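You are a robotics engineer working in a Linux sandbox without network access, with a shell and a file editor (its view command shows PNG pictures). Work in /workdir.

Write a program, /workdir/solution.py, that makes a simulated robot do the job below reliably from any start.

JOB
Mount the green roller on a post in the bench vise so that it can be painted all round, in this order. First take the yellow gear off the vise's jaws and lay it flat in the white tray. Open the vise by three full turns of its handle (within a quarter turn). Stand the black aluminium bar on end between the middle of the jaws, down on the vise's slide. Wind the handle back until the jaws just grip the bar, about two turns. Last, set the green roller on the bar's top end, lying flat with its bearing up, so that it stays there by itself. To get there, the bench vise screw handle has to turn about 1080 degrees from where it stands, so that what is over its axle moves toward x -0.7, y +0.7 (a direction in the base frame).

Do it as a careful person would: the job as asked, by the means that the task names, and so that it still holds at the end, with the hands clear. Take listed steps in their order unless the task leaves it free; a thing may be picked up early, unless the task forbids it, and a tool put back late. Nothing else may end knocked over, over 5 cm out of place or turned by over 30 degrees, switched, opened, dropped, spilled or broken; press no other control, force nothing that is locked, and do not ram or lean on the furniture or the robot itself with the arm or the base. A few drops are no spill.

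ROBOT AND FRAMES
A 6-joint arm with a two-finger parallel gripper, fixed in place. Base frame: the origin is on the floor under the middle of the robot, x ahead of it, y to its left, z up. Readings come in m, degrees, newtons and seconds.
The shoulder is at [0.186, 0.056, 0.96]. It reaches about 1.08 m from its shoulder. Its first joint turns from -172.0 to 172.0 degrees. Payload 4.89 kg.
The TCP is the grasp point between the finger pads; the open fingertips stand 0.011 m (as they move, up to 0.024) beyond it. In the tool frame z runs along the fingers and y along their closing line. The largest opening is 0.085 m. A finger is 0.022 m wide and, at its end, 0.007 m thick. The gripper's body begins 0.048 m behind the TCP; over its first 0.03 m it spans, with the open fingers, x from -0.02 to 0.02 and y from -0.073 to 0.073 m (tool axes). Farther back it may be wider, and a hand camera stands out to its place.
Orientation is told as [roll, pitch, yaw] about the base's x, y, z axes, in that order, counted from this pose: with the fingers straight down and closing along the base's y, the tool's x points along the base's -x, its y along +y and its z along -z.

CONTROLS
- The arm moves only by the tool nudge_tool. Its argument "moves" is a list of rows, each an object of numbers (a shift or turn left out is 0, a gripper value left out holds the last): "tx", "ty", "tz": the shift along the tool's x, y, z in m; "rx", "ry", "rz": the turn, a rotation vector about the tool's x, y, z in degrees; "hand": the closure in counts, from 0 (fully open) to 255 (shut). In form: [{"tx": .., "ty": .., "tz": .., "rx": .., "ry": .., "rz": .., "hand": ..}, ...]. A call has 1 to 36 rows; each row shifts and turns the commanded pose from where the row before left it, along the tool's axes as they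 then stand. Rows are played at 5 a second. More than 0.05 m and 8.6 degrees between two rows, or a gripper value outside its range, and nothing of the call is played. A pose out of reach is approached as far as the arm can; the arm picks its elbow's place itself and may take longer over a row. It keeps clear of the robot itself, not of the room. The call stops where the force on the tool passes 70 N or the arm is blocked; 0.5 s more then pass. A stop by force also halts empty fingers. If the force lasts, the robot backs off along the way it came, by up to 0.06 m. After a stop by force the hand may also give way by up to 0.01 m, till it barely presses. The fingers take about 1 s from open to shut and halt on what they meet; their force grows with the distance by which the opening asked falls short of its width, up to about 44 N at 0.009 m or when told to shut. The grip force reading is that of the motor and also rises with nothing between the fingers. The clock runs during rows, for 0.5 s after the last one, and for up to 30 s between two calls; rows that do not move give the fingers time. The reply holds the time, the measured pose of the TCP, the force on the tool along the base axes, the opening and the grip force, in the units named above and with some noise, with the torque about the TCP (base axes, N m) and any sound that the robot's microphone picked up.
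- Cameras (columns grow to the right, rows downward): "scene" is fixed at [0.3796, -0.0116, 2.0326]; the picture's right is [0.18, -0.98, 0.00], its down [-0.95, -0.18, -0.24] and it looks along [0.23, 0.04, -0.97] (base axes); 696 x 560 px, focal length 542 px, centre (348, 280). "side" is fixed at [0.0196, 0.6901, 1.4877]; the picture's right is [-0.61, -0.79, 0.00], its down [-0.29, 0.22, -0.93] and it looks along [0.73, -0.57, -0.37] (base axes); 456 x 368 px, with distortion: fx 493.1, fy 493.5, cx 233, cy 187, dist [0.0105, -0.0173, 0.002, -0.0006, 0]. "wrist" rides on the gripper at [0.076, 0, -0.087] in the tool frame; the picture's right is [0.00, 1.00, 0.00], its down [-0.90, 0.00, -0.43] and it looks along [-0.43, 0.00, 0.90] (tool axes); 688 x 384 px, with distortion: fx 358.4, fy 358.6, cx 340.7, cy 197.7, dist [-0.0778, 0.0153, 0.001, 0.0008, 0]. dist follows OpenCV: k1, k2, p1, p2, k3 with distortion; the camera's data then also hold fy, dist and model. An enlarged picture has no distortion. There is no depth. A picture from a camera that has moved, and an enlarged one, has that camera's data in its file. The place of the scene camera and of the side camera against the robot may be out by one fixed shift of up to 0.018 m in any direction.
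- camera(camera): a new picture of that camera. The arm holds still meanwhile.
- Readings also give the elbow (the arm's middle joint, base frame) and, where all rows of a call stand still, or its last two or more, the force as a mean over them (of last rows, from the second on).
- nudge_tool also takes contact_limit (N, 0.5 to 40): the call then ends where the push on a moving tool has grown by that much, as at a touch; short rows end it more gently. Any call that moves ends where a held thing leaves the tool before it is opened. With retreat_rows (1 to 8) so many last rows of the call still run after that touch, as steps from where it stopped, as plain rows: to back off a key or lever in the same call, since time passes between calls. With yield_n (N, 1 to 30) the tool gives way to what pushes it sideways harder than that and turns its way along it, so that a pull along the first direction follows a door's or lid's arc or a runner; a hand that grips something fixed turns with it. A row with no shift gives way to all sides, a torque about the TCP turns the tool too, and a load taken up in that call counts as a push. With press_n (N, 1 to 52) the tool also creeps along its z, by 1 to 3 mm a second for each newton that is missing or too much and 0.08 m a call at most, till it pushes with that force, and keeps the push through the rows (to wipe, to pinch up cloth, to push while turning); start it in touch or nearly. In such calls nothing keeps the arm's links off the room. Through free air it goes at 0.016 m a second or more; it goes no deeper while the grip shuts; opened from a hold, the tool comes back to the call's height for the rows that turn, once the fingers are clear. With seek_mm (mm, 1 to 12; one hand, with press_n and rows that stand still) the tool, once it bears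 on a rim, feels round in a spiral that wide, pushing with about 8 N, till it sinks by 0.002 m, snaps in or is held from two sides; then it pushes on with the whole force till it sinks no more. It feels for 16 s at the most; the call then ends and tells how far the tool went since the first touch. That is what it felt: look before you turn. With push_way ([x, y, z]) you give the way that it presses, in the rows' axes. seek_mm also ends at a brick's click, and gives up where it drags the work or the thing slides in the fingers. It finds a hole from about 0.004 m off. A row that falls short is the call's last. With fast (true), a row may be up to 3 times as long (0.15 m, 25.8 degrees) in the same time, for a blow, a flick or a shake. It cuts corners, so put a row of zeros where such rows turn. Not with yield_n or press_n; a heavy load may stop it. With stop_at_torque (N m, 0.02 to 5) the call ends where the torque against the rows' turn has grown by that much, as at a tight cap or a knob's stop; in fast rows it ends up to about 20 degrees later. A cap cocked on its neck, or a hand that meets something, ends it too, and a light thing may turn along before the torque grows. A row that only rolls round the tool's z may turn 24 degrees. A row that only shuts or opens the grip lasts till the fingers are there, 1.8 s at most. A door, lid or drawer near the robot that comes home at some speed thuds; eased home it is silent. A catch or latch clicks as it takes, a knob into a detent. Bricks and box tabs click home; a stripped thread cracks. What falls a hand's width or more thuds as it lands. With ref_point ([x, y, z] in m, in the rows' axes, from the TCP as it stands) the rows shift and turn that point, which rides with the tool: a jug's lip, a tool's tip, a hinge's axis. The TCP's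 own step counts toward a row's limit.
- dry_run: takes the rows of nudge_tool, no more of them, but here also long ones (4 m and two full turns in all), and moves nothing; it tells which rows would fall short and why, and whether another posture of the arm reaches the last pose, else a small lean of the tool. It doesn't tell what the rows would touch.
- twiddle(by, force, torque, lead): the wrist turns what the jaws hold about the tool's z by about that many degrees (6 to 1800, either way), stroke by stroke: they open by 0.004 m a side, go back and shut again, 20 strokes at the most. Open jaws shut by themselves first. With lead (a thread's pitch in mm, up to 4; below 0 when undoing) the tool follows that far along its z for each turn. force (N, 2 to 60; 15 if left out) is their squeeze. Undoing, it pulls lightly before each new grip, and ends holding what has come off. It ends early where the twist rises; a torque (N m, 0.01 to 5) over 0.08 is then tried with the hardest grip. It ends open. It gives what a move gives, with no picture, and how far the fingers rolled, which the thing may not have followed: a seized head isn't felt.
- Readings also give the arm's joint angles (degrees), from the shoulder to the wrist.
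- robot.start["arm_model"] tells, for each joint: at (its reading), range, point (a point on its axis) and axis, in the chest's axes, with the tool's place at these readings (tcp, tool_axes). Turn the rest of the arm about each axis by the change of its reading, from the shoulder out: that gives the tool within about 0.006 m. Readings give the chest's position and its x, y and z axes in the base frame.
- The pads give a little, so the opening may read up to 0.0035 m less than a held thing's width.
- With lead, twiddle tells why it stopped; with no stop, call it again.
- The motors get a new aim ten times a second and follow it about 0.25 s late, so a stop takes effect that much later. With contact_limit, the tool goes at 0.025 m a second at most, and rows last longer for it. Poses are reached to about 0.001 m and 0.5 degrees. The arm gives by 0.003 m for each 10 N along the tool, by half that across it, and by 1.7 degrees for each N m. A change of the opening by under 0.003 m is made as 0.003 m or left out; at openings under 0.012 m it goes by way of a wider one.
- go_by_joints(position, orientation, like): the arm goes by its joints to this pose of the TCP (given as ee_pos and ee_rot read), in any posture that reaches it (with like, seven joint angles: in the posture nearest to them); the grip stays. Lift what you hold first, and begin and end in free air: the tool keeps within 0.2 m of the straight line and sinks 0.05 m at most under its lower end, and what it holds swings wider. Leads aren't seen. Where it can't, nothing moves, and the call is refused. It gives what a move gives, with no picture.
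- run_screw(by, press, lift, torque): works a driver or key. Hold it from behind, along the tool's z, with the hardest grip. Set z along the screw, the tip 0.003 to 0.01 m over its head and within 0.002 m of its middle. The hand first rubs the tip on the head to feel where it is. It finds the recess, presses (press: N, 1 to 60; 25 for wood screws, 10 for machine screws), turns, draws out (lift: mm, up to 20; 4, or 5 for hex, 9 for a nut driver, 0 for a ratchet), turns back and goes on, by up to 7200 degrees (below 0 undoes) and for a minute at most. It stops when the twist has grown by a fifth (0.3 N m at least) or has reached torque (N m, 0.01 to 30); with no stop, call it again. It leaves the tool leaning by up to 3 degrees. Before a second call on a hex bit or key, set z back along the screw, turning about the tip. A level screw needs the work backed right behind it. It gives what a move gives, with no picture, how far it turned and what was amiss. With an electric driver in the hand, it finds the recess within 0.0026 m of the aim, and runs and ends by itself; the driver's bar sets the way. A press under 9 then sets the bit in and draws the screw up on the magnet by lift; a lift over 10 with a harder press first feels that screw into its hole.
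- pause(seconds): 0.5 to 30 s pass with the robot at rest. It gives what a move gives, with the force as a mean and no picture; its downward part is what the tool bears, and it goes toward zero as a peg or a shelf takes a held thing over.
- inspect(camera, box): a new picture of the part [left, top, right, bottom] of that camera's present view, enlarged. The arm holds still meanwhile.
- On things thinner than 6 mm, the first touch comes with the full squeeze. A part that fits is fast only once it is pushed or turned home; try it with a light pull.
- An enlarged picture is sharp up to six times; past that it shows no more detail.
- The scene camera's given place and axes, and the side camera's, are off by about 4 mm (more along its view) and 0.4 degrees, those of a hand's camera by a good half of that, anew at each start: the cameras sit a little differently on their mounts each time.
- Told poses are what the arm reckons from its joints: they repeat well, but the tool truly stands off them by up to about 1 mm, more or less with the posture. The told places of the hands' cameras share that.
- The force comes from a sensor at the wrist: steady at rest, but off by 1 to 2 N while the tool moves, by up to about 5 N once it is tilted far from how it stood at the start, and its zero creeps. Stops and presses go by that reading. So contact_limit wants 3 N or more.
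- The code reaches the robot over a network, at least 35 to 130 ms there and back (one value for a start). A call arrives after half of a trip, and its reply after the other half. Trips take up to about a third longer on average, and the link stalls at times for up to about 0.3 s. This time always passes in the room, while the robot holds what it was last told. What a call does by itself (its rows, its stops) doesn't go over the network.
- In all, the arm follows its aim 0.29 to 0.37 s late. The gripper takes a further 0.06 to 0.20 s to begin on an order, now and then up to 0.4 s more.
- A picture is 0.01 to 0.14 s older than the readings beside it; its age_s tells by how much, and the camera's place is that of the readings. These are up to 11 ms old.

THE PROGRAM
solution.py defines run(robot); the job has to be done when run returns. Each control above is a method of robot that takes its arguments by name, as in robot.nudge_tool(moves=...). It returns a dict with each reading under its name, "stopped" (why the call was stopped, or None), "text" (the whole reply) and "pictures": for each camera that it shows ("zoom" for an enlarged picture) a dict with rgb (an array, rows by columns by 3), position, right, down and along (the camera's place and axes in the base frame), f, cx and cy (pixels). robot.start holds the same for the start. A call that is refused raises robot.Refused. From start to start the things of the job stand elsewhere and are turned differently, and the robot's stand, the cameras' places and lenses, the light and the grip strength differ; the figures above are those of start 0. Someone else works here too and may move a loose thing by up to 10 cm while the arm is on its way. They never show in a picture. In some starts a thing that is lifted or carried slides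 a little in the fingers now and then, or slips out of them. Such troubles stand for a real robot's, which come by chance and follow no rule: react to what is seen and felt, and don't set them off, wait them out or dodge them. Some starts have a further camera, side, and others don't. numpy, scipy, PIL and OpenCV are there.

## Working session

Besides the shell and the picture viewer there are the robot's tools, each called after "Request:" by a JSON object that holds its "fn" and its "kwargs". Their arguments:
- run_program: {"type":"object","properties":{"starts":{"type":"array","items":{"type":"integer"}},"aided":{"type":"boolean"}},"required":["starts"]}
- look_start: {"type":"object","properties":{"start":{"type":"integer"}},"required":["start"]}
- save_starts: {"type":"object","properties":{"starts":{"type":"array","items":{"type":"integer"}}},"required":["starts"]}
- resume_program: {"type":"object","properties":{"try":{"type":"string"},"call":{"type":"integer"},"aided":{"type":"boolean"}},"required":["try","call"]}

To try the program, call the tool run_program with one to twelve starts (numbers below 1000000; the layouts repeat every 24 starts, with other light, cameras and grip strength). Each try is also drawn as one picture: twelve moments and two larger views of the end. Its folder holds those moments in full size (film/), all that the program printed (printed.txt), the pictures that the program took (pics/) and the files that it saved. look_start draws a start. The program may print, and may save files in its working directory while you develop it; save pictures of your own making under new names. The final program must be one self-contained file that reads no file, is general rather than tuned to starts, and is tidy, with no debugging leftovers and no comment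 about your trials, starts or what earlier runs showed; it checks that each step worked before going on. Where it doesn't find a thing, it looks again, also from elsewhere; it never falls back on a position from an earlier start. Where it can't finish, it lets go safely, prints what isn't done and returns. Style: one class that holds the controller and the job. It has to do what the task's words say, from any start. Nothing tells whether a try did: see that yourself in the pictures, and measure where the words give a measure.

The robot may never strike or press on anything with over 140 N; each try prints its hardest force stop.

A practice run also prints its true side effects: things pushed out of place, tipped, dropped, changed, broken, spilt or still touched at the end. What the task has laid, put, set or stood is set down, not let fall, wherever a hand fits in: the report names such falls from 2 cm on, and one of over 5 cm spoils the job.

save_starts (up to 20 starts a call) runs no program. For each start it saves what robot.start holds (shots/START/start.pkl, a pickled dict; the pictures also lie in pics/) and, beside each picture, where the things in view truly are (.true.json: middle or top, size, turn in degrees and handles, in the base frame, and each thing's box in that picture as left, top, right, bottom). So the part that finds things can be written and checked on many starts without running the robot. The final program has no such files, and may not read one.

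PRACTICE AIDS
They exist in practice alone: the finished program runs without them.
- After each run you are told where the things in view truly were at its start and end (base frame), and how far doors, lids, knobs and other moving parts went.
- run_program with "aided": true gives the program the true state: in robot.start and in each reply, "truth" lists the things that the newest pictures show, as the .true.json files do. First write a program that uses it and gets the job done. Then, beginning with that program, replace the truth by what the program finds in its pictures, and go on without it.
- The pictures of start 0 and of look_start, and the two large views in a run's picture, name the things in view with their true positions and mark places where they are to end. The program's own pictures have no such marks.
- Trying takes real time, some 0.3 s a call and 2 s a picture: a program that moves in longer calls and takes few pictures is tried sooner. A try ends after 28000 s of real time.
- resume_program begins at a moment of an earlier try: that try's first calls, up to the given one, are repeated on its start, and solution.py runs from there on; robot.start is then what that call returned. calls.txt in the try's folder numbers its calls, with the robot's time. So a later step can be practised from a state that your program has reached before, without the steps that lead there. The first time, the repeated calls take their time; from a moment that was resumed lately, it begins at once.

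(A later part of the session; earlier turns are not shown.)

```bash
cd /workdir && cat src/e_see.py
```

```text
    # -------------------------------------------------------------------- seeing

    def look(self, camera="wrist"):
        """A new picture, with maps of how much each pixel looks like each thing; the robot itself is blanked."""
        view = dict(self.robot.camera(camera=camera)["pictures"][camera], camera=camera, pose=np.eye(4))
        view["pose"][:3] = np.transpose([view[key] for key in ("right", "down", "along", "position")])
        red, green, blue = cv2.split(cv2.GaussianBlur(np.float32(view["rgb"]) / 255, (0, 0), 0.7))
        total = red + green + blue + 0.1
        light = total / np.percentile(total, 85)
        yellow = np.clip(12 * (green - blue - np.abs(red - green)) / total - 0.6, 0, 1)
        size = int(0.006 * view["f"] / max(view["position"][2] - self.BENCH_Z, 0.12)) * 2 + 3
        thin_lines = cv2.morphologyEx(light, cv2.MORPH_TOPHAT, np.ones((size, size)))
        view["maps"] = {"gear": 2 * yellow,
                        "roller": np.clip(20 * (green - np.maximum(red, blue)) / total - 0.6, 0, 2) * (1 - yellow),
                        "bar": -2.5 * np.log(light),
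                        "shade": -2 * light,
                        "vise": np.where(yellow < 0.3, 2.5 * np.log(blue + 0.05), np.nan),
                        "tray": np.where(light > 0.4, 15 * thin_lines, np.nan)}
        beads = [self.place(self.tool, self.hand_beads(self.opening))]
        beads = np.vstack(beads + self.arm_beads(self.links(self.joints)) * (camera != "wrist"))
        depths = self.apply(np.linalg.inv(self.eye(view)), beads[:, :3])[:, 2]
        hidden = np.zeros(light.shape, np.uint8)
        for pixel, radius, depth in zip(self.project(view, beads[:, :3]), beads[:, 3], depths):
            if depth > radius + 0.02:
                cv2.circle(hidden, tuple(map(int, pixel)), int(view["f"] * (radius + 0.001) / depth) + 1, 1, -1)
        for likeness in view["maps"].values():
            likeness[hidden > 0] = np.nan
        return view

    def eye(self, view):
        return np.linalg.inv(self.vise) @ view["pose"] @ self.mounts[view["camera"]]

    def project(self, view, points):
        """The pixels at which points appear; far outside the picture for points behind the camera."""
        local = self.apply(np.linalg.inv(self.eye(view)), points)
        x, y = np.moveaxis(local[..., :2] / np.maximum(local[..., 2:], 1e-4), -1, 0).clip(-3, 3)
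        k1, k2, p1, p2, k3 = view.get("dist", np.zeros(5))
        r = np.minimum(x * x + y * y, 2)
        gain = 1 + r * (k1 + r * (k2 + r * k3))
        x, y = x * gain + 2 * p1 * x * y + p2 * (r + 2 * x * x), y * gain + p1 * (r + 2 * y * y) + 2 * p2 * x * y
        return np.stack([view["cx"] + view["f"] * x, view["cy"] + view.get("fy", view["f"]) * y], -1) - 0.5

    def sample(self, view, name, points):
        """How much each point looks like the named thing; not a number where it is not seen."""
        column, row = np.moveaxis(self.project(view, points), -1, 0)
        return map_coordinates(view["maps"][name], [row, column], order=1, cval=np.nan)

    def in_sight(self, eyes, points, name):
        """Whether nothing but the named thing stands between each point and the camera's pose."""
        rays = eyes[..., :3, 3] - points
        rays /= np.linalg.norm(rays, axis=1)[:, None]
        track = points[..., None, :] + np.geomspace(0.005, 0.2, 14)[:, None] * rays[:, None]
        return self.distance(np.pad(track, ((0, 0), (0, 0), (0, 1))), (name,)) > 0

    @staticmethod
    def edges(segments, spacing=0.002):
        """An outline: rows of (point, normal) along segments given as (end, end, normal)."""
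        rows = []
        for a, b, normal in segments:
            count = int(np.linalg.norm(np.subtract(b, a)) / spacing) + 1
            points = a + np.outer(np.arange(0.5, count) / count, np.subtract(b, a))
            rows.append(np.c_[points, np.tile(normal / np.linalg.norm(normal), (count, 1))])
        return np.vstack(rows)

    def rectangle(self, middle, half, corner, spacing=0.002):
        """The outline of a level rectangle without its corners."""
        (x, y), (inner_x, inner_y) = half, np.subtract(half, corner)
        outline = self.edges([((s * x, -inner_y, 0), (s * x, inner_y, 0), (s, 0, 0)) for s in (-1, 1)]
                             + [((-inner_x, s * y, 0), (inner_x, s * y, 0), (0, s, 0)) for s in (-1, 1)], spacing)
        return outline + (*middle, 0, 0, 0)

    def vise_outline(self):
        """The edges of the bright anvil and of the bench top."""
        bench = [((-0.55, -0.0506, self.BENCH_Z), (-0.13, -0.0506, self.BENCH_Z), (0, -1, 0)),
                 ((0.049, 0.06, self.BENCH_Z), (0.049, 0.28, self.BENCH_Z), (1, 0, 0))]
        return np.vstack([self.rectangle((-0.1094, 0, 0.9826), (0.0263, 0.0253), 0.004, 0.0015), self.edges(bench, 0.005)])

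    def plate_outline(self):
        """The edges of the fixed jaw plate's bright top."""
        return self.rectangle((-self.PLATE / 2, 0, self.JAW_Z - 0.0005), (self.PLATE / 2, 0.045), 0.0025)

    def outline(self, name, view, pose):
        """The silhouette of a thing in its own frame; of the tray, the rim, with normals that point inward."""
        if name == "tray":
            return self.rectangle((0, 0, self.TRAY_HEIGHT), self.TRAY_HALF - 0.0014, 0.012) * (1, 1, 1, -1, -1, 1)
        if name == "bar":
            corners = np.array(list(itertools.product((-0.5, 0.5), repeat=3)))
            corners *= self.BAR_LENGTH, self.BAR_WIDTH, self.BAR_WIDTH
        else:
            radius, top = {"gear": (self.GEAR_RADIUS - 0.002, self.GEAR_DISC),
                           "roller": (self.ROLLER_RADIUS, self.ROLLER_HEIGHT)}[name]
            corners = self.apply(self.turn(2, np.arange(0, 360, 10)), [(radius, 0, 0), (radius, 0, top)]).reshape(-1, 3)
        pixels = np.float32(self.project(view, self.apply(pose, corners)))
        hull = corners[cv2.convexHull(pixels, returnPoints=False)[:, 0]]
        eye = (np.linalg.inv(pose) @ self.eye(view))[:3, 3]
        ends = np.roll(hull, -1, 0)
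        normals = np.cross(ends - hull, eye - hull)
        normals *= np.sign(((hull - corners.mean(0)) * normals).sum(1))[:, None]
        outline = self.edges(zip(hull, ends, normals))
        if name == "roller" and eye[2] > self.BEARING_TOP:
            ring = self.turn(2, np.arange(0, 360, 12))[:, :3, 0]
            outline = np.vstack([outline, np.c_[self.BEARING_RADIUS * ring + (0, 0, self.BEARING_TOP), -ring]])
        return outline[self.in_sight(self.eye(view), self.apply(pose, outline[:, :3]) + (0, 0, 0.002), name)]

    def contrast(self, view, name, outline, poses, width):
        """For each pose and outline point, how much more the inside looks like the thing than the outside."""
        depth = np.linalg.norm(self.apply(poses.reshape(-1, 4, 4)[0], outline[:1, :3]) - self.eye(view)[:3, 3])
        step = max(width, depth / view["f"]) * outline[:, 3:]
        inner, outer = (self.sample(view, name, self.apply(poses, outline[:, :3] + side * step))
                        for side in ((0, 2) if name == "tray" else (-1, 1)))
        return np.tanh(inner - outer)

    def fit(self, views, name, pose, steps, outline=None, count=2):
        """Climb from the pose to where the outline fits best; gives that pose and how well it fits, up to 1.

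        The steps, `count` to each side and then ever finer, lead along x, y, z and about x, y, z of the thing.
        """
        grid = self.grid(*(step * np.arange(-count, count + 1) if step else [0] for step in steps)).T
        width = first_width = 1.5 * max(steps[:3])
        while width > 0.0002:
            outlines = [self.outline(name, view, pose) if outline is None else outline for view in views]
            poses = pose @ self.motion(grid[:, :3], grid[:, 3:])
            scores = sum(np.nansum(self.contrast(view, name, edges, poses, width), -1)
                         for view, edges in zip(views, outlines))
            pose = poses[np.argmax(scores - 1e-3 * np.abs(grid).sum(1))]
            grid, width = 0.6 * grid, 0.6 * width
        found = np.concatenate([self.contrast(view, name, edges, pose, first_width) for view, edges in zip(views, outlines)])
        return pose, float(np.nansum(found) / max(np.isfinite(found).sum(), 0.6 * len(found)))

    def nearest_edges(self, view, name, pose, reach):
        """For outline points with an edge within `reach` pixels: the points, the edges' pixels and weighted normals."""
        outline = self.outline(name, view, pose)
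        pixels, beside = (self.project(view, self.apply(pose, outline[:, :3] + step * outline[:, 3:])) for step in (0, 1e-4))
        normals = (beside - pixels) / np.linalg.norm(beside - pixels, axis=1)[:, None].clip(1e-9)
        offsets = np.arange(-reach - 1, reach + 1.1, 0.5)
        column, row = np.moveaxis(pixels[:, None] + offsets[:, None] * normals[:, None], -1, 0)
        profiles = map_coordinates(view["maps"]["shade" if name == "bar" else name], [row, column], order=1, cval=np.nan)
        falls, offsets = np.nan_to_num(profiles[:, :-4] - profiles[:, 4:]), offsets[2:-2]
        peaks = (falls * np.exp(-0.5 * (offsets / reach) ** 2)).argmax(1)
        tops = falls[np.arange(len(falls)), peaks]
        around = np.abs(offsets - offsets[peaks, None]) <= 1.5
        weights = (falls - 0.5 * tops[:, None]).clip(1e-9) * around
        found = (tops > 0.1) & (falls != 0).all(1, where=around)
        edges = pixels + normals * (weights @ offsets / weights.sum(1))[:, None]
        return outline[found, :3], edges[found], (normals * np.tanh(2 * tops)[:, None])[found]

    def snap(self, views, name, pose, spread, pivot=(0, 0, 0), reaches=(8, 5, 3, 3)):
        """Move a thing's outline onto the edges in the pictures, with as little change of its pose as will do.

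        The spread tells how far it may well have gone along and about its x, y and z, turning about the pivot.
        """
        def moved(shares):
            move, spin = np.split(shares * spread, 2, -1)
            return pose @ self.motion(move + pivot, spin) @ self.shift(*np.negative(pivot))

        shares = np.zeros(6)
        for reach in np.repeat(reaches, 3):
            poses = moved(shares + 0.01 * np.eye(7, 6, -1))
            misfits = []
            for view in views:
                points, edges, normals = self.nearest_edges(view, name, poses[0], reach)
                misfits.append(((self.project(view, self.apply(poses, points)) - edges) * normals).sum(-1))
            misfit, *tried = np.hstack(misfits)
            slopes = (tried - misfit) / 0.01
            weighted = slopes / (0.5 + (misfit / (0.3 * reach)) ** 2)
            shares -= np.linalg.solve(weighted @ slopes.T + 3 * np.eye(6), weighted @ misfit + 3 * shares)
        return moved(shares)

    def spot_vise(self, view):
        """The pose of the vise, from the yellow gear on its jaws and the edges round it, and how well it fits."""
        _, _, sizes, middles = cv2.connectedComponentsWithStats(np.uint8(view["maps"]["gear"] > 1))
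        eye, outline = self.eye(view), self.vise_outline()
        dx, dy, spin = np.array(list(itertools.product(*[np.arange(-0.015, 0.016, 0.005)] * 2, range(0, 360, 3)))).T
        fits = [(np.eye(4), 0.0)]
        for blob in 1 + np.argsort(-sizes[1:, cv2.CC_STAT_AREA])[:3]:
            ray = eye[:3, :3] @ np.append((middles[blob] - (view["cx"], view["cy"])) / view["f"], 1)
            x, y, _ = eye[:3, 3] + ray * (self.JAW_Z + self.GEAR_DISC - eye[2, 3]) / ray[2]
            poses = self.shift(x + dx, y + dy) @ self.turn(2, spin)
            best = poses[np.nansum(self.contrast(view, "vise", outline, poses, 0.006), -1).argmax()]
            fits.append(self.fit([view], "vise", best, (0.003, 0.003, 0, 0, 0, 1.0), outline))
        return max(fits, key=lambda fit: fit[1])

    def calibrate(self, views):
        """Settle the vise's pose, and how the hand's camera sits on its mount, from differently turned views."""
        outline, first = np.vstack([self.vise_outline(), self.plate_outline()]), self.vise
        marks = outline[::8, :3]
        spread = np.array([0.02, 0.02, 2.0, 0.002, 0.002, 0.005, 0.3, 0.3, 0.3])

        def adopt(shares):
            x = shares * spread
            self.vise = first @ self.shift(x[0], x[1]) @ self.turn(2, x[2])
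            self.mounts["wrist"] = self.motion(x[3:6], x[6:])

        def misfit(shares):
            adopt(shares)
            apart = [(self.project(view, marks) - pixels)[shown].ravel() for view, (pixels, shown) in zip(views, seen)]
            return np.concatenate([*apart, 2 * shares])

        for step in (0.002, 0.001, 0.0005):
            fits = [self.fit([view], "vise", np.eye(4), (step, step, step / 2, 0, 0, 200 * step),
                             outline[self.in_sight(self.eye(view), outline[:, :3], "gear")]) for view in views]
            seen = [(self.project(view, self.apply(pose, marks)), np.isfinite(self.sample(view, "vise", marks)))
                    for view, (pose, _) in zip(views, fits)]
            adopt(least_squares(misfit, np.zeros(9)).x)
        return min(quality for _, quality in fits)

    def measure_gap(self, view):
        """The gap between the jaws, from the bright tops of their plates as seen from above."""
        places = np.arange(-0.004, 0.05, 0.0001)
        scores = np.nansum(self.contrast(view, "vise", self.plate_outline(), self.shift(places), 0.001), 1)
        fixed, moving = (places[part][scores[part].argmax()] for part in (places < 0.004, places > 0.012))
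        return moving - fixed - self.PLATE

    def resting_places(self, name):
        """Points at which a thing may lie: on the bench, and a disc also in the tray, on the vise or on the post."""
        tops = [(self.BENCH_Z + self.BAR_WIDTH / 2 * (name == "bar"), (-0.95, 0.049), (-0.05, 0.23))]
        if name in ("gear", "roller"):
            tops += [(self.SLIDE_Z, (self.jaw_gap - 0.2175, -0.15), (-0.017, 0.017)),
                     (0.983, (-0.136, -0.10), (-0.025, 0.025)),
                     (self.JAW_Z, (-0.025, self.jaw_gap + 0.025), (-0.045, 0.045))]
            if self.post is not None:
                x, y, z = self.post
                tops.append((z, (x - 0.008, x + 0.009), (y - 0.008, y + 0.009)))
        points = np.vstack([self.grid(np.arange(*xs, 0.004), np.arange(*ys, 0.004), [z]).T for z, xs, ys in tops])
        if name != "tray" and "tray" in self.things:
            points[self.in_tray(points), 2] += self.TRAY_FLOOR
        return points

    def in_tray(self, points):
        local = self.apply(np.linalg.inv(self.things["tray"]), points)
        return (np.abs(local) < (*self.TRAY_HALF, self.TRAY_HEIGHT)).all(-1)

    def search(self, name, view):
        """The pose of a thing that lies anywhere in the picture, and how well it fits."""
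        points = self.resting_places(name)
        if name == "tray":
            outline, width, spins = self.outline(name, view, None)[::6], 0.004, np.arange(0, 180, 5)
            body = np.array([(0, 0, 0.03, 0.045)])
            points = points[np.isfinite(self.sample(view, name, points))]
        elif name == "bar":
            outline, width, spins = self.rectangle((0, 0, 0), (0.062, 0.013), 0.005, 0.008), 0.010, np.arange(0, 180, 8)
            body = self.beads([((-0.05, 0, 0), (0.05, 0, 0), 0.009)])
            points = points[self.sample(view, name, points) > 0.8]
        else:
            ring = self.turn(2, np.arange(0, 360, 20))[:, :3, 0]
            outline, width, spins = np.c_[0.026 * ring + (0, 0, 0.006), ring], 0.009, [0]
            body = np.array([(0, 0, 0.023, 0.02)])
            points = points[self.sample(view, name, points[:, None] + 0.016 * ring[::3] + (0, 0, 0.008)).mean(1) > 1]
        skip = ("bench", name) if name == "bar" else ("bench", *self.things)

        def freedom(poses):
            return np.interp(self.distance(self.place(poses, body), skip), (-0.005, 0.0, 0.012), (0, 0.6, 1))

        points = points[self.distance(self.place(self.shift(*points.T), body[len(body) // 2][None]), skip) > -0.003]
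        points = points[self.in_sight(self.eye(view), points + (0, 0, 0.02), name)]
        if len(points) == 0:
            return None, 0.0
        poses = (self.shift(*points.T)[:, None] @ self.turn(2, spins)).reshape(-1, 4, 4)
        scores = np.nansum(self.contrast(view, name, outline, poses, width), 1)
        best = np.argsort(-scores)[:3000]
        poses = poses[best[np.argsort(-scores[best] * freedom(poses[best]))]]
        fits = []
        while len(poses) and len(fits) < 3:
            fits.append(self.refine(name, [view], poses[0]))
            poses = poses[np.linalg.norm(poses[:, :3, 3] - poses[0, :3, 3], axis=1) > 0.02]
        pose, quality = max(fits, key=lambda fit: fit[1] * freedom(fit[0]))
        supported = np.linalg.norm(points - pose[:3, 3], axis=1).min() < 0.006
        return pose, quality * (supported and freedom(pose) > 0)

    def refine(self, name, views, pose):
        steps = np.array([0.002, 0.002, 0, 0, 0, 2.0 * (name in ("bar", "tray"))])
        pose, quality = self.fit(views, name, pose, steps)
        if name == "bar":
            groove = self.rectangle((0, 0, self.BAR_WIDTH / 2), (self.BAR_LENGTH / 2, 0.0032), 0.003)
            for fine, count in (((0, 0.0006, 0, 0, 0, 0.6), 12), ((0.0006, 0, 0, 0, 0, 0), 50)):
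                outline = np.vstack([self.outline(name, views[0], pose), groove])
                pose, quality = self.fit(views, name, pose, fine, outline, count)
            pose = self.snap(views, name, pose, steps / 2, reaches=(2, 2))
        return pose, quality
```

```bash
cd /workdir && cat src/f_job.py; cat dev/logwrap.py; cat dev/brief.py
```

```text
    # ------------------------------------------------------------------- finding

    def look_at(self, point, name=None, tilt=25, headings=range(0, 360, 15), distance=0.22, roll=None):
        """Look at the point from a new place, with the fingers near that tilt; at 25 the camera looks straight down."""
        heading, lean, distance = self.grid(headings, (0, -10, 10, -20, 20, -35, 33, -50), (distance, distance + 0.06))
        poses = self.viewpoint(self.attitude(heading, tilt + lean), point, distance)
        joints = self.solve_joints(poses)[0]
        cost = np.abs(lean) / 8 + 10 * distance + self.strain(joints) + np.abs(joints - self.joints).sum(1) / 150
        for vantage in self.vantages:
            cost += np.exp(-np.linalg.norm(poses[:, :3, 3] - vantage, axis=1) / 0.03)
        if roll is not None:
            cost += np.abs(joints[:, 5] - roll) / 20
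        cost += 10 * ~self.in_sight(poses @ self.shift(*self.CAMERA_AT), np.add(point, (0, 0, 0.02)), name)
        if not self.held and self.opening < self.FULL_OPENING - 0.003:
            self.set_hand(self.FULL_OPENING)
        cost[self.room_at(poses, self.opening, self.held) < 0.03] = np.inf
        if np.isinf(cost.min()):
            return self.look()
        self.travel(poses[cost.argmin()])
        self.vantages.append(self.tool[:3, 3])
        return self.look()

    def survey(self):
        """Find the vise from afar and measure it from near by; then find the loose things."""
        for aside in (0.12, -0.24, 0.12):
            scene = self.look("scene")
            from_afar, quality = self.spot_vise(scene)
            if quality > self.GOOD_FIT["vise"]:
                break
            self.move(self.tool @ self.shift(y=aside), contact_limit=10)
        else:
            raise RuntimeError("the vise is not to be seen")
        self.vise = from_afar
        self.glimpse(scene)
        views = []
        for roll in np.copysign(1, self.joints[5]) * np.array([110, 0, -110, -55, 55]):
            view = self.look_at((-0.05, 0, 1.0), "gear", 15, distance=0.29, roll=roll)
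            pose, quality = self.fit([view], "vise", np.eye(4), (0.005, 0.005, 0, 0, 0, 0.4), self.vise_outline(), 5)
            if quality > self.GOOD_FIT["vise"]:
                self.vise = self.vise @ pose
                views.append(view)
            if len(views) == 3:
                break
        if len(views) < 2:
            raise RuntimeError("the vise cannot be made out from near by")
        self.calibrate(views)
        self.mounts["scene"] = np.linalg.inv(scene["pose"]) @ self.vise @ np.linalg.inv(from_afar) @ scene["pose"]
        for name in ("bar", "roller", "tray"):
            if name == "tray" or name not in self.things:
                self.find(name)

    def glimpse(self, scene):
        """Note roughly where the loose things lie."""
        for name in ("tray", "gear", "roller", "bar"):
            pose, quality = self.search(name, scene)
            if quality > 0.35:
                self.things[name] = pose

    def places_to_look(self, name):
        """Where a thing was last, where the scene camera sees it, and then all along the bench."""
        if name in self.things:
            yield self.things[name][:3, 3]
        for x, y in ((-0.02, 0.10), (-0.22, 0.0), (-0.42, 0.0), (-0.62, 0.0), (-0.05, -0.04)):
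            pose, quality = self.search(name, self.look("scene"))
            if quality > 0.3:
                yield pose[:3, 3]
            yield np.array([x, y, self.BENCH_Z])

    def find(self, name):
        """Measure from near by where a thing lies."""
        for point in self.places_to_look(name):
            for _ in range(2):
                pose, quality = self.search(name, self.look_at(point, name))
                if quality < self.GOOD_FIT[name]:
                    break
                self.things[name] = pose
                if np.linalg.norm(pose[:3, 3] - point) < 0.05:
                    return pose
                point = pose[:3, 3]
        raise RuntimeError(f"the {name} is not to be found")

    def has_moved(self, name):
        """Whether a thing no longer shows at its place to the hand's camera, where that stands now."""
        pose, quality = self.refine(name, [self.look()], self.things[name])
        move, spin = self.difference(self.things[name], pose)
        limit = 0.008 if name == "tray" else 0.005
        return quality < self.GOOD_FIT[name] or np.linalg.norm(move) > limit or np.linalg.norm(spin) > 5

    def has_slid(self):
        """Whether the load has slid or turned between the pads; if so, its new seat is noted."""
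        name, grip = self.held
        pads = self.apply(np.linalg.inv(grip), [(0, 0, 0.015)])[0]
        seen = self.snap([self.look()], name, self.tool @ grip, np.array([0.003, 0.001, 0.003, 0, 6, 1]), pads,
                         (24, 14, 8, 5, 3, 3) if name == "roller" else (12, 8, 5, 3, 3))
        move, spin = self.difference(self.tool @ grip, seen)
        move[1] = spin[0] = spin[2] = 0
        if np.linalg.norm(move) < 0.0035 and abs(spin[1]) < (1.5 if name == "bar" else 5):
            return False
        self.held = name, grip @ self.motion(move, spin)
        return True

    # ------------------------------------------------------------------ handling

    def widest(self, pose, name):
        """The opening, wide if there is room, with which the fingers come down round a thing or leave it."""
        for spare in (0.012, 0.008, 0.005):
            opening = self.grip_opening(name, spare)
            if self.room_along(self.shift(z=np.array([0.002, 0.015, 0.035])) @ pose, opening, skip=(name,)) > 0.002:
                return opening
        return self.grip_opening(name, 0.003)

    def rise(self):
        self.move(self.shift(z=0.04) @ self.tool, step=0.01)

    def plan_transfer(self, name):
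        """A grasp, the way for the load, the tool's pose at its end, and whether that is the thing's goal."""
        plan = self.plan_bar() if name == "bar" else self.plan_disc(name)
        if plan:
            return plan[0], self.way(*plan, (name, np.linalg.inv(plan[0]) @ self.things[name])), plan[1], True
        plan = self.plan_bar_shift() if name == "bar" else None
        if plan:
            return plan[0], self.shift(z=0.004) @ self.line(plan, 0.008), plan[1], False
        raise RuntimeError(f"the arm cannot bring the {name} from where it lies to its place")

    def take(self, name):
        """Find a thing and grip it; gives the rest of what `plan_transfer` gives."""
        last_place = np.full(3, np.inf)
        for _ in range(6):
            place = self.find(name)[:3, 3]
            lay_still, last_place = np.linalg.norm(place - last_place) < 0.003, place
            grasp, *rest = self.plan_transfer(name)
            opening = self.widest(grasp, name)
            self.set_hand(opening)
            self.travel(self.shift(z=0.035) @ grasp)
            if not lay_still and self.has_moved(name):
                continue
            if not self.move(grasp, step=0.005, contact_limit=8):
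                self.set_hand(0)
                if abs(self.opening - self.WIDTH[name]) < 0.005:
                    spin = 0 if name == "bar" else self.yaw(grasp, 1) - 90 - self.yaw(self.things[name])
                    self.held = name, np.linalg.inv(grasp) @ self.things[name] @ self.turn(2, spin)
                    return rest
                self.set_hand(opening)
            self.rise()
        raise RuntimeError(f"the fingers get no hold of the {name}")

    def has_lost_load(self):
        """Whether the load has slipped out; if so, it is noted as lying below the hand, and the hand rises."""
        name, grip = self.held
        if self.opening > self.WIDTH[name] - 0.007 and "left the tool" not in (self.reading["stopped"] or ""):
            return False
        self.things[name] = self.shift(*(self.tool @ grip)[:2, 3], self.BENCH_Z)
        self.held = None
        self.reading = self.robot.pause(seconds=1.5)
        self.rise()
        return True

    def lower(self, release):
        """Lower the load till it rests on something; whether that is at the height that was meant."""
        if self.tool[2, 3] > release[2, 3] + 0.008:
            self.move(self.shift(z=0.006) @ release, step=0.005, contact_limit=5)
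            if self.has_lost_load():
                return False
        height = np.inf
        for _ in range(8):
            touched = self.move(self.shift(z=-0.008) @ release, step=0.0008, contact_limit=3.5)
            if self.has_lost_load() or not touched:
                return False
            before, height = height, self.tool[2, 3] - release[2, 3]
            if height < 0.001 or before - height < 0.0008:
                return height < 0.018
        return False

    def let_go(self):
        name, grip = self.held
        self.things[name], self.held = self.tool @ grip, None
        self.set_hand(self.widest(self.tool, name))
        self.rise()

    def deliver(self, path, release, to_goal):
        """Bring the load along the path and set it down, minding slides; whether it was set down at its goal."""
        name = self.held[0]
        for attempt in range(8):
            stopped = self.move(path[0], step=0.012) or self.play(path[1:])
            if self.has_lost_load():
                return False
            if name == "gear":
                astray = to_goal and attempt == 0 and self.has_moved("tray")
                if astray:
                    self.find("tray")
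            else:
                astray = to_goal and self.has_slid()
            if not stopped and not astray:
                if self.lower(release) and not (to_goal and name == "bar" and self.has_slid()):
                    self.let_go()
                    return to_goal
                if not self.held:
                    return False
                self.move(self.shift(z=0.004) @ self.tool)
            plan = to_goal and attempt < 5 and self.plan_release(*self.goals(name))
            to_goal = bool(plan)
            plan = plan or self.plan_release(*self.parking_places(name))
            if not plan:
                break
            path, release = plan
        raise RuntimeError(f"the {name} cannot be set down")

    def bring(self, name, is_placed):
        """Take a thing to its goal, and again if it slips out on the way or does not stay there."""
        for _ in range(6):
            if self.deliver(*self.take(name)) and is_placed():
                return
        raise RuntimeError(f"the {name} does not stay in its place")

    # ---------------------------------------------------------------- the handle

    def wind(self, style, end):
        """Push the handle round to the angle with the shut fingers, which stay at it."""
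        sense = np.sign(end - self.handle_angle)
        first, last = self.handle_angle - 25 * sense, end - self.FINGER_LAG * sense
        self.set_hand(0)
        self.travel(self.crank_poses(style, first, 0.04))
        stopped = (self.move(self.crank_poses(style, first), step=0.005, contact_limit=8)
                   or self.play(self.crank_poses(style, np.linspace(first, last, int(abs(last - first) / 10) + 2)[1:])))
        if stopped:
            raise RuntimeError(f"the handle cannot be wound ({stopped})")
        self.handle_angle = end

    def leave_handle(self, style, sense):
        angle = self.handle_angle - (self.FINGER_LAG + 8) * sense
        self.move(self.crank_poses(style, angle), self.crank_poses(style, angle, 0.04))

    def push_on_handle(self, style, angle):
        """Close the vise to the angle, and tell how hard the resting fingers then push the handle on."""
        self.play(self.crank_poses(style, np.full(5, angle + self.FINGER_LAG)))
        self.handle_angle = angle
        along = self.turn(0, angle)[:3, 1]
        return along @ self.vise[:3, :3].T @ self.reading["contact_force"]

    def look_at_gap(self):
        return self.measure_gap(self.look_at((self.jaw_gap / 2, 0, self.JAW_Z)))

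    # ------------------------------------------------------------------- the job

    def clear_jaws(self):
        self.bring("gear", lambda: self.in_tray(self.find("gear")[None, :3, 3])[0])

    def open_vise(self):
        style, gap = self.plan_crank(), self.look_at_gap()
        for _ in range(3):
            sense = np.sign(1080 - self.handle_angle)
            self.wind(style, 1080)
            self.leave_handle(style, sense)
            turned = 360 * (self.look_at_gap() - gap) / self.PITCH
            if abs(turned - 1080) < 150:
                return
            self.handle_angle = turned
        raise RuntimeError("the jaws do not follow the handle")

    def bar_stands(self):
        """Whether the bar is seen to stand on the slide between the middle of the jaws; its place is noted."""
        for tilt in (-30, -10):
            view = self.look_at((self.jaw_gap / 2, 0, self.JAW_Z), "bar", tilt, (82, 90, 98, 262, 270, 278))
            pose, quality = self.fit([view], "bar", self.standing_bar(90), (0, 0.001, 0.002, 0, 0, 0))
            if quality > 0.5:
                self.things["bar"] = self.snap([view], "bar", pose, np.array([0, 0.002, 0.003, 0, 0, 0]))
                self.post = self.things["bar"][:3, 3] + (0, 0, self.BAR_LENGTH / 2)
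                return True
        return False

    def stand_bar(self):
        self.bring("bar", self.bar_stands)

    def close_vise(self):
        style = self.plan_crank()
        touch = 360 * (self.BAR_WIDTH - self.first_gap) / self.PITCH
        self.wind(style, touch + 66)
        idle = np.median([self.push_on_handle(style, touch + ahead) for ahead in (60, 52, 44, 36, 28)])
        pushes = [0.0, 0.0]
        for ahead in range(20, -101, -6):
            pushes.append(self.push_on_handle(style, touch + ahead) - idle)
            gripped = pushes[-1] > 7 or (ahead < -24 and np.mean(pushes[-3:]) > 2)
            if gripped:
                break
        self.leave_handle(style, -1)
        if not gripped or not self.bar_stands():
            raise RuntimeError("the jaws do not grip the bar")

    def mount_roller(self):
        self.bring("roller", lambda: np.linalg.norm(self.find("roller")[:3, 3] - self.post) < 0.009)

    def withdraw(self):
        """Set down what is still held, and take the hand away."""
        if self.held:
            plan = self.plan_release(*self.parking_places(self.held[0]))
            if plan:
                self.deliver(*plan, False)
        if self.held:
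            self.move(self.shift(z=-0.3) @ self.tool, step=0.004, contact_limit=5)
            self.let_go()
        self.move(self.tool @ self.shift(z=-0.04), contact_limit=10)

    def run(self):
        steps = [("find the vise and the things", self.survey),
                 ("lay the gear in the tray", self.clear_jaws),
                 ("open the vise by three turns", self.open_vise),
                 ("stand the bar between the jaws", self.stand_bar),
                 ("wind the jaws onto the bar", self.close_vise),
                 ("set the roller on the bar", self.mount_roller)]
        try:
            while steps:
                steps[0][1]()
                steps.pop(0)
            print("The roller is mounted on the bar.")
        except (RuntimeError, self.robot.Refused) as trouble:
            print(f"Stopped: {trouble}. Not done: {'; '.join(words for words, _ in steps)}.")
        try:
            self.withdraw()
        except (RuntimeError, self.robot.Refused) as trouble:
            print(f"The hand could not withdraw: {trouble}.")


def run(robot):
    ViseJob(robot).run()


# ---- development logging
def run(robot):
    import traceback, time, functools
    np.set_printoptions(precision=4, suppress=True, linewidth=200)
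    f = open('log.txt', 'w'); depth = [0]
    def short(j, x):
        if isinstance(x, np.ndarray):
            if x.shape == (4, 4): return f"P{(1000*x[:3,3]).round(1)} y{j.yaw(x):.0f} t{np.degrees(np.arccos(np.clip(abs(x[2,2]),0,1))):.1f}"
            return str(x) if x.size < 8 else f"arr{x.shape}"
        if isinstance(x, dict): return x.get('camera', 'dict')
        if isinstance(x, (list, tuple)): return '(' + ', '.join(short(j, y) for y in x[:6]) + ')'
        if isinstance(x, float): return f"{x:.4g}"
        return 'fn' if callable(x) else str(x)[:45]
    class Counting:
        n = 0
        def __getattr__(s, k):
            v = getattr(robot, k)
            if k in ('nudge_tool', 'camera', 'pause', 'inspect'):
                def call(**kw):
                    Counting.n += 1; r = v(**kw)
                    if r.get('stopped'): print('  ' * depth[0], f"#{Counting.n} STOP", r['stopped'][:70], np.round(r['contact_force'], 1), r['finger_gap'], file=f)
                    if k != 'camera' and 'truth' in r: Counting.truth = r['truth']
                    return r
                return call
            return v
    def wrap(name):
        inner = getattr(ViseJob, name)
        def outer(j, *a, **k):
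            t = time.process_time(); depth[0] += 1; extra = ''
            try: r = inner(j, *a, **k)
            finally: depth[0] -= 1
            if name == 'refine' and depth[0] and job.in_search: return r
            if name in ('has_slid', 'take') and j.held: extra = f"grip {(1000*j.held[1][:3,3]).round(1)} load {short(j, j.tool @ j.held[1])} gap {j.opening:.4f} {j.reading['finger_force']}N"
            if name in ('calibrate',): extra = f"vise {short(j, j.vise)} {j.yaw(j.vise):.2f} mount {j.difference(np.eye(4), j.mounts['wrist'])}"
            if name in ('lower',): extra = f"dz {1000*(j.tool[2,3]-a[0][2,3]):.1f}"
            if name in ('bar_stands',): extra = f"post {j.post}"
            if name in ('look_at',): extra = f"tool {short(j, j.tool)}"
            if name in ('has_lost_load',) and not r: return r
            print('  ' * depth[0], f"#{Counting.n} [{j.reading['time']:.0f}] {name}", *[short(j, x) for x in a if not isinstance(x, (dict, list)) and name not in ('deliver','plan_release','push_on_handle','wind')], '->', short(j, r), extra, f"({time.process_time()-t:.1f}s)", file=f, flush=True)
            return r
        setattr(ViseJob, name, outer)
    search = ViseJob.search
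    def search2(j, *a):
        j.in_search = True
        try: return search(j, *a)
        finally: j.in_search = False
    ViseJob.search = search2; ViseJob.in_search = False
    for name in ('spot_vise calibrate search refine look_at find has_moved has_slid plan_transfer take has_lost_load lower deliver '
                 'plan_release plan_crank wind push_on_handle look_at_gap bar_stands').split(): wrap(name)
    job = ViseJob(Counting())
    try: job.run()
    except Exception: traceback.print_exc(file=f); print(traceback.format_exc()[-400:])
    f.close()
import sys,re,glob
sys.path.insert(0,'/workdir/dev')
from see import *
for run in sorted(glob.glob(f'/workdir/runs/{sys.argv[1]}_start*'),key=lambda r:int(r.split('start')[1])):
    i=int(run.split('start')[1]); L=open(run+'/log.txt').read().split('\n'); T=truth(i)[0]; out=[f'== {i}']
    push=[]
    for l in L:
        m=re.search(r'calibrate -> (\S+) vise P\[\s*(\S+)\s+(\S+).*t0.0 (\S+)',l)
        if m: out.append(f"cal {float(m[1]):.2f} err {float(m[2])-1000*T[0,3]:.1f},{float(m[3])-1000*T[1,3]:.1f},{ViseJob.wrap(float(m[4])-ViseJob.yaw(T)):.1f}")
        m=re.search(r'push_on_handle -> (\S+)',l)
        if m: push.append(float(m[1]))
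        m=re.search(r'look_at_gap -> (\S+)',l)
        if m: out.append(f'gap{1000*float(m[1]):.1f}')
        m=re.search(r'has_moved (\w+) -> True',l)
        if m: out.append('MOVED-'+m[1])
        if 'has_slid -> True' in l: out.append('slid')
        m=re.search(r'#(\d+).*has_lost_load -> True',l)
        if m: out.append('LOST#'+m[1])
        m=re.search(r'lower .*-> (\w+) dz (\S+)',l)
        if m: out.append(f'dz{m[2]}'+('' if m[1]=='True' else '!'))
        m=re.search(r'take (\w+) ->',l)
        if m: out.append('|'+m[1])
        if 'STOP' in l and 'changed by as much' not in l and 'left the tool' not in l: out.append('['+l.strip()[:70]+']')
        if 'bar_stands -> False' in l: out.append('NOTSTANDING')
    print(*out, '\n     push',*np.round(push,1))
```

```bash
cd /workdir && ls runs | tail -20; python3 dev/brief.py 015; cat dev/see.py; ls runs/015_start5 runs/015_start5/pics
```

```text
010_start17
011_start1
011_start12
011_start17
011_start20
011_start4
011_start5
012_start12
012_start4
012_start5
013_start0
014_start0
015_start1
015_start2
015_start3
015_start4
015_start5
015_start6
015_start7
015_start8
== 1 cal 0.46 err 1.1,0.4,-0.2 MOVED-gear |gear MOVED-tray 
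     push
== 2 cal 0.59 err -0.6,-1.0,-0.5 |gear dz0.2 gap17.2 gap29.0 |bar dz0.2 |roller dz-0.0 
     push 1.2 0.6 -0.1 -0.7 -0.0 -1.0 -0.1 0.7 1.4 1.0 0.3 1.1 1.3 1.5 3.1 6.1
== 3 cal 0.50 err 0.7,0.4,-0.3 |gear MOVED-tray 
     push
== 4 cal 0.55 err 0.1,1.0,-0.2 |gear dz0.3 gap17.5 gap29.3 |bar dz1.1 
     push
== 5 cal 0.53 err -0.9,-1.0,-0.2 MOVED-gear |gear dz0.8 gap17.5 gap29.1 MOVED-bar |bar dz0.2 |bar slid dz0.1 slid slid dz-0.3 slid slid dz-0.3 slid dz15.6 |bar slid dz0.4 |roller slid slid dz-8.0! 
     push -6.0 -4.8 -4.6 -3.5 -3.1 -0.3 -0.2 0.2 0.8 1.9 3.9
== 6 cal 0.54 err -2.0,0.7,-0.8 |gear dz1.4 gap17.4 gap29.0 |bar dz0.9 |roller dz0.2 
     push -0.3 -0.8 0.3 0.3 0.9 -0.6 1.0 1.2 0.9 0.6 2.5 2.5 2.8 3.7
== 7 cal 0.49 err -0.1,0.0,-0.4 |gear dz0.2 gap17.4 gap29.2 |bar dz0.2 |roller dz-0.0 
     push 1.3 2.2 2.6 2.9 4.8 5.2 4.4 5.6 5.8 6.6 6.9 7.1 6.9 7.2
== 8 cal 0.50 err 0.6,-1.6,-0.3 |gear dz1.7 gap17.2 gap29.1 |bar dz1.0 |bar slid dz0.5 |roller dz1.0 
     push 0.4 -0.1 0.6 1.2 0.6 2.2 1.2 1.4 1.5 3.7 3.4 3.8 4.2 4.0
import pickle,json,sys,time,glob,os
src=''.join(open(f'/workdir/src/{n}.py').read() for n in ('a_head','b_geom','c_motion','d_plan','e_see','f_job'))
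exec(src)
from PIL import Image
np.set_printoptions(precision=4,suppress=True,linewidth=200)
class Rb:
    def camera(s,camera): return {'pictures':{camera:s.pic}}
def truth(i):
    d={x['name']:x for x in json.load(open(f'/workdir/shots/{i%24}/pics/000_scene.true.json'))['things']}
    h=d['bench vise screw handle']; yaw=np.degrees(np.arctan2(h['axis'][1],h['axis'][0])); j=ViseJob
    V=j.shift(*h['pivot'][:2])@j.turn(2,yaw)@j.shift(-0.0823); I=np.linalg.inv(V); P=lambda p,z,y:I@j.shift(p[0],p[1],z)@j.turn(2,y)
    return V,{'gear':P(d['printed gear']['centre'],1.042,0),'roller':P(d['printed roller']['centre'],.885,0),'bar':P(d['profile offcut']['centre'],.895,d['profile offcut']['yaw']),'tray':P(d['flake tray']['top'],.885,d['flake tray']['yaw']+90)}
def job(i):
    r=Rb(); r.start=pickle.load(open(f'/workdir/shots/{i}/start.pkl','rb')); r.pic=r.start['pictures']['scene']; return ViseJob(r)
def wrist(j,path,gap=.085):
    c=json.load(open(path.replace('.png','.json'))); c['rgb']=np.array(Image.open(path).convert('RGB')); j.robot.pic=c
    r,dn,al,p=(np.array(c[k]) for k in ('right','down','along','position'))
    z=-0.431*dn+0.902*al; z/=np.linalg.norm(z); R=np.c_[np.cross(r,z),r,z]
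    j.reading=dict(j.reading,ee_pos=p-R@j.CAMERA_AT,ee_rot=Rotation.from_matrix(R@np.diag([-1,1,-1])).as_euler('xyz',degrees=True),finger_gap=gap)
    return j.look()
def err(j,a,b,period=360): return np.r_[1000*(a[:3,3]-b[:3,3]),j.wrap(j.yaw(a)-j.yaw(b),period)].round(1)
def draw(j,view,rows,scale=1):
    im=np.array(view['rgb']).copy(); im[np.isnan(view['maps']['vise'])]//=2
    for p in j.project(view,rows): cv2.circle(im,(int(p[0]*8),int(p[1]*8)),6,(255,0,0),-1,cv2.LINE_AA,3)
    return cv2.resize(im,None,fx=scale,fy=scale,interpolation=cv2.INTER_AREA)
SHOTS=sorted(int(os.path.basename(d)) for d in glob.glob('/workdir/shots/*'))
def calibrated(run):
    i=int(run.split('start')[1]); j=job(i); T,th=truth(i); V,q=j.spot_vise(j.look('scene')); j.vise=V
    fs=sorted(glob.glob(run+'/pics/*_wrist.png')); vs=[wrist(j,f) for f in fs[2:5]]
    j.vise=V@j.spot_vise(vs[0])[0]; j.calibrate(vs); return j,T,th,fs,vs
runs/015_start5:
calls.txt
film
film.png
log.txt
pics
printed.txt
solution.py

runs/015_start5/pics:
000_scene.json
000_scene.png
000_side.json
000_side.png
000_wrist.json
000_wrist.png
001_scene.json
001_scene.png
004_wrist.json
004_wrist.png
006_wrist.json
006_wrist.png
009_wrist.json
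009_wrist.png
012_wrist.json
012_wrist.png
015_wrist.json
015_wrist.png
019_wrist.json
019_wrist.png
022_wrist.json
022_wrist.png
032_wrist.json
032_wrist.png
042_wrist.json
042_wrist.png
044_wrist.json
044_wrist.png
061_wrist.json
061_wrist.png
063_wrist.json
063_wrist.png
068_wrist.json
068_wrist.png
071_wrist.json
071_wrist.png
073_wrist.json
073_wrist.png
077_wrist.json
077_wrist.png
088_wrist.json
088_wrist.png
092_wrist.json
092_wrist.png
099_wrist.json
099_wrist.png
102_wrist.json
102_wrist.png
106_wrist.json
106_wrist.png
110_wrist.json
110_wrist.png
113_wrist.json
113_wrist.png
117_wrist.json
117_wrist.png
121_wrist.json
121_wrist.png
124_wrist.json
124_wrist.png
128_wrist.json
128_wrist.png
141_wrist.json
141_wrist.png
144_wrist.json
144_wrist.png
150_wrist.json
150_wrist.png
153_wrist.json
153_wrist.png
156_wrist.json
156_wrist.png
162_wrist.json
162_wrist.png
185_wrist.json
185_wrist.png
187_wrist.json
187_wrist.png
190_wrist.json
190_wrist.png
196_wrist.json
196_wrist.png
199_wrist.json
199_wrist.png
202_wrist.json
202_wrist.png
```

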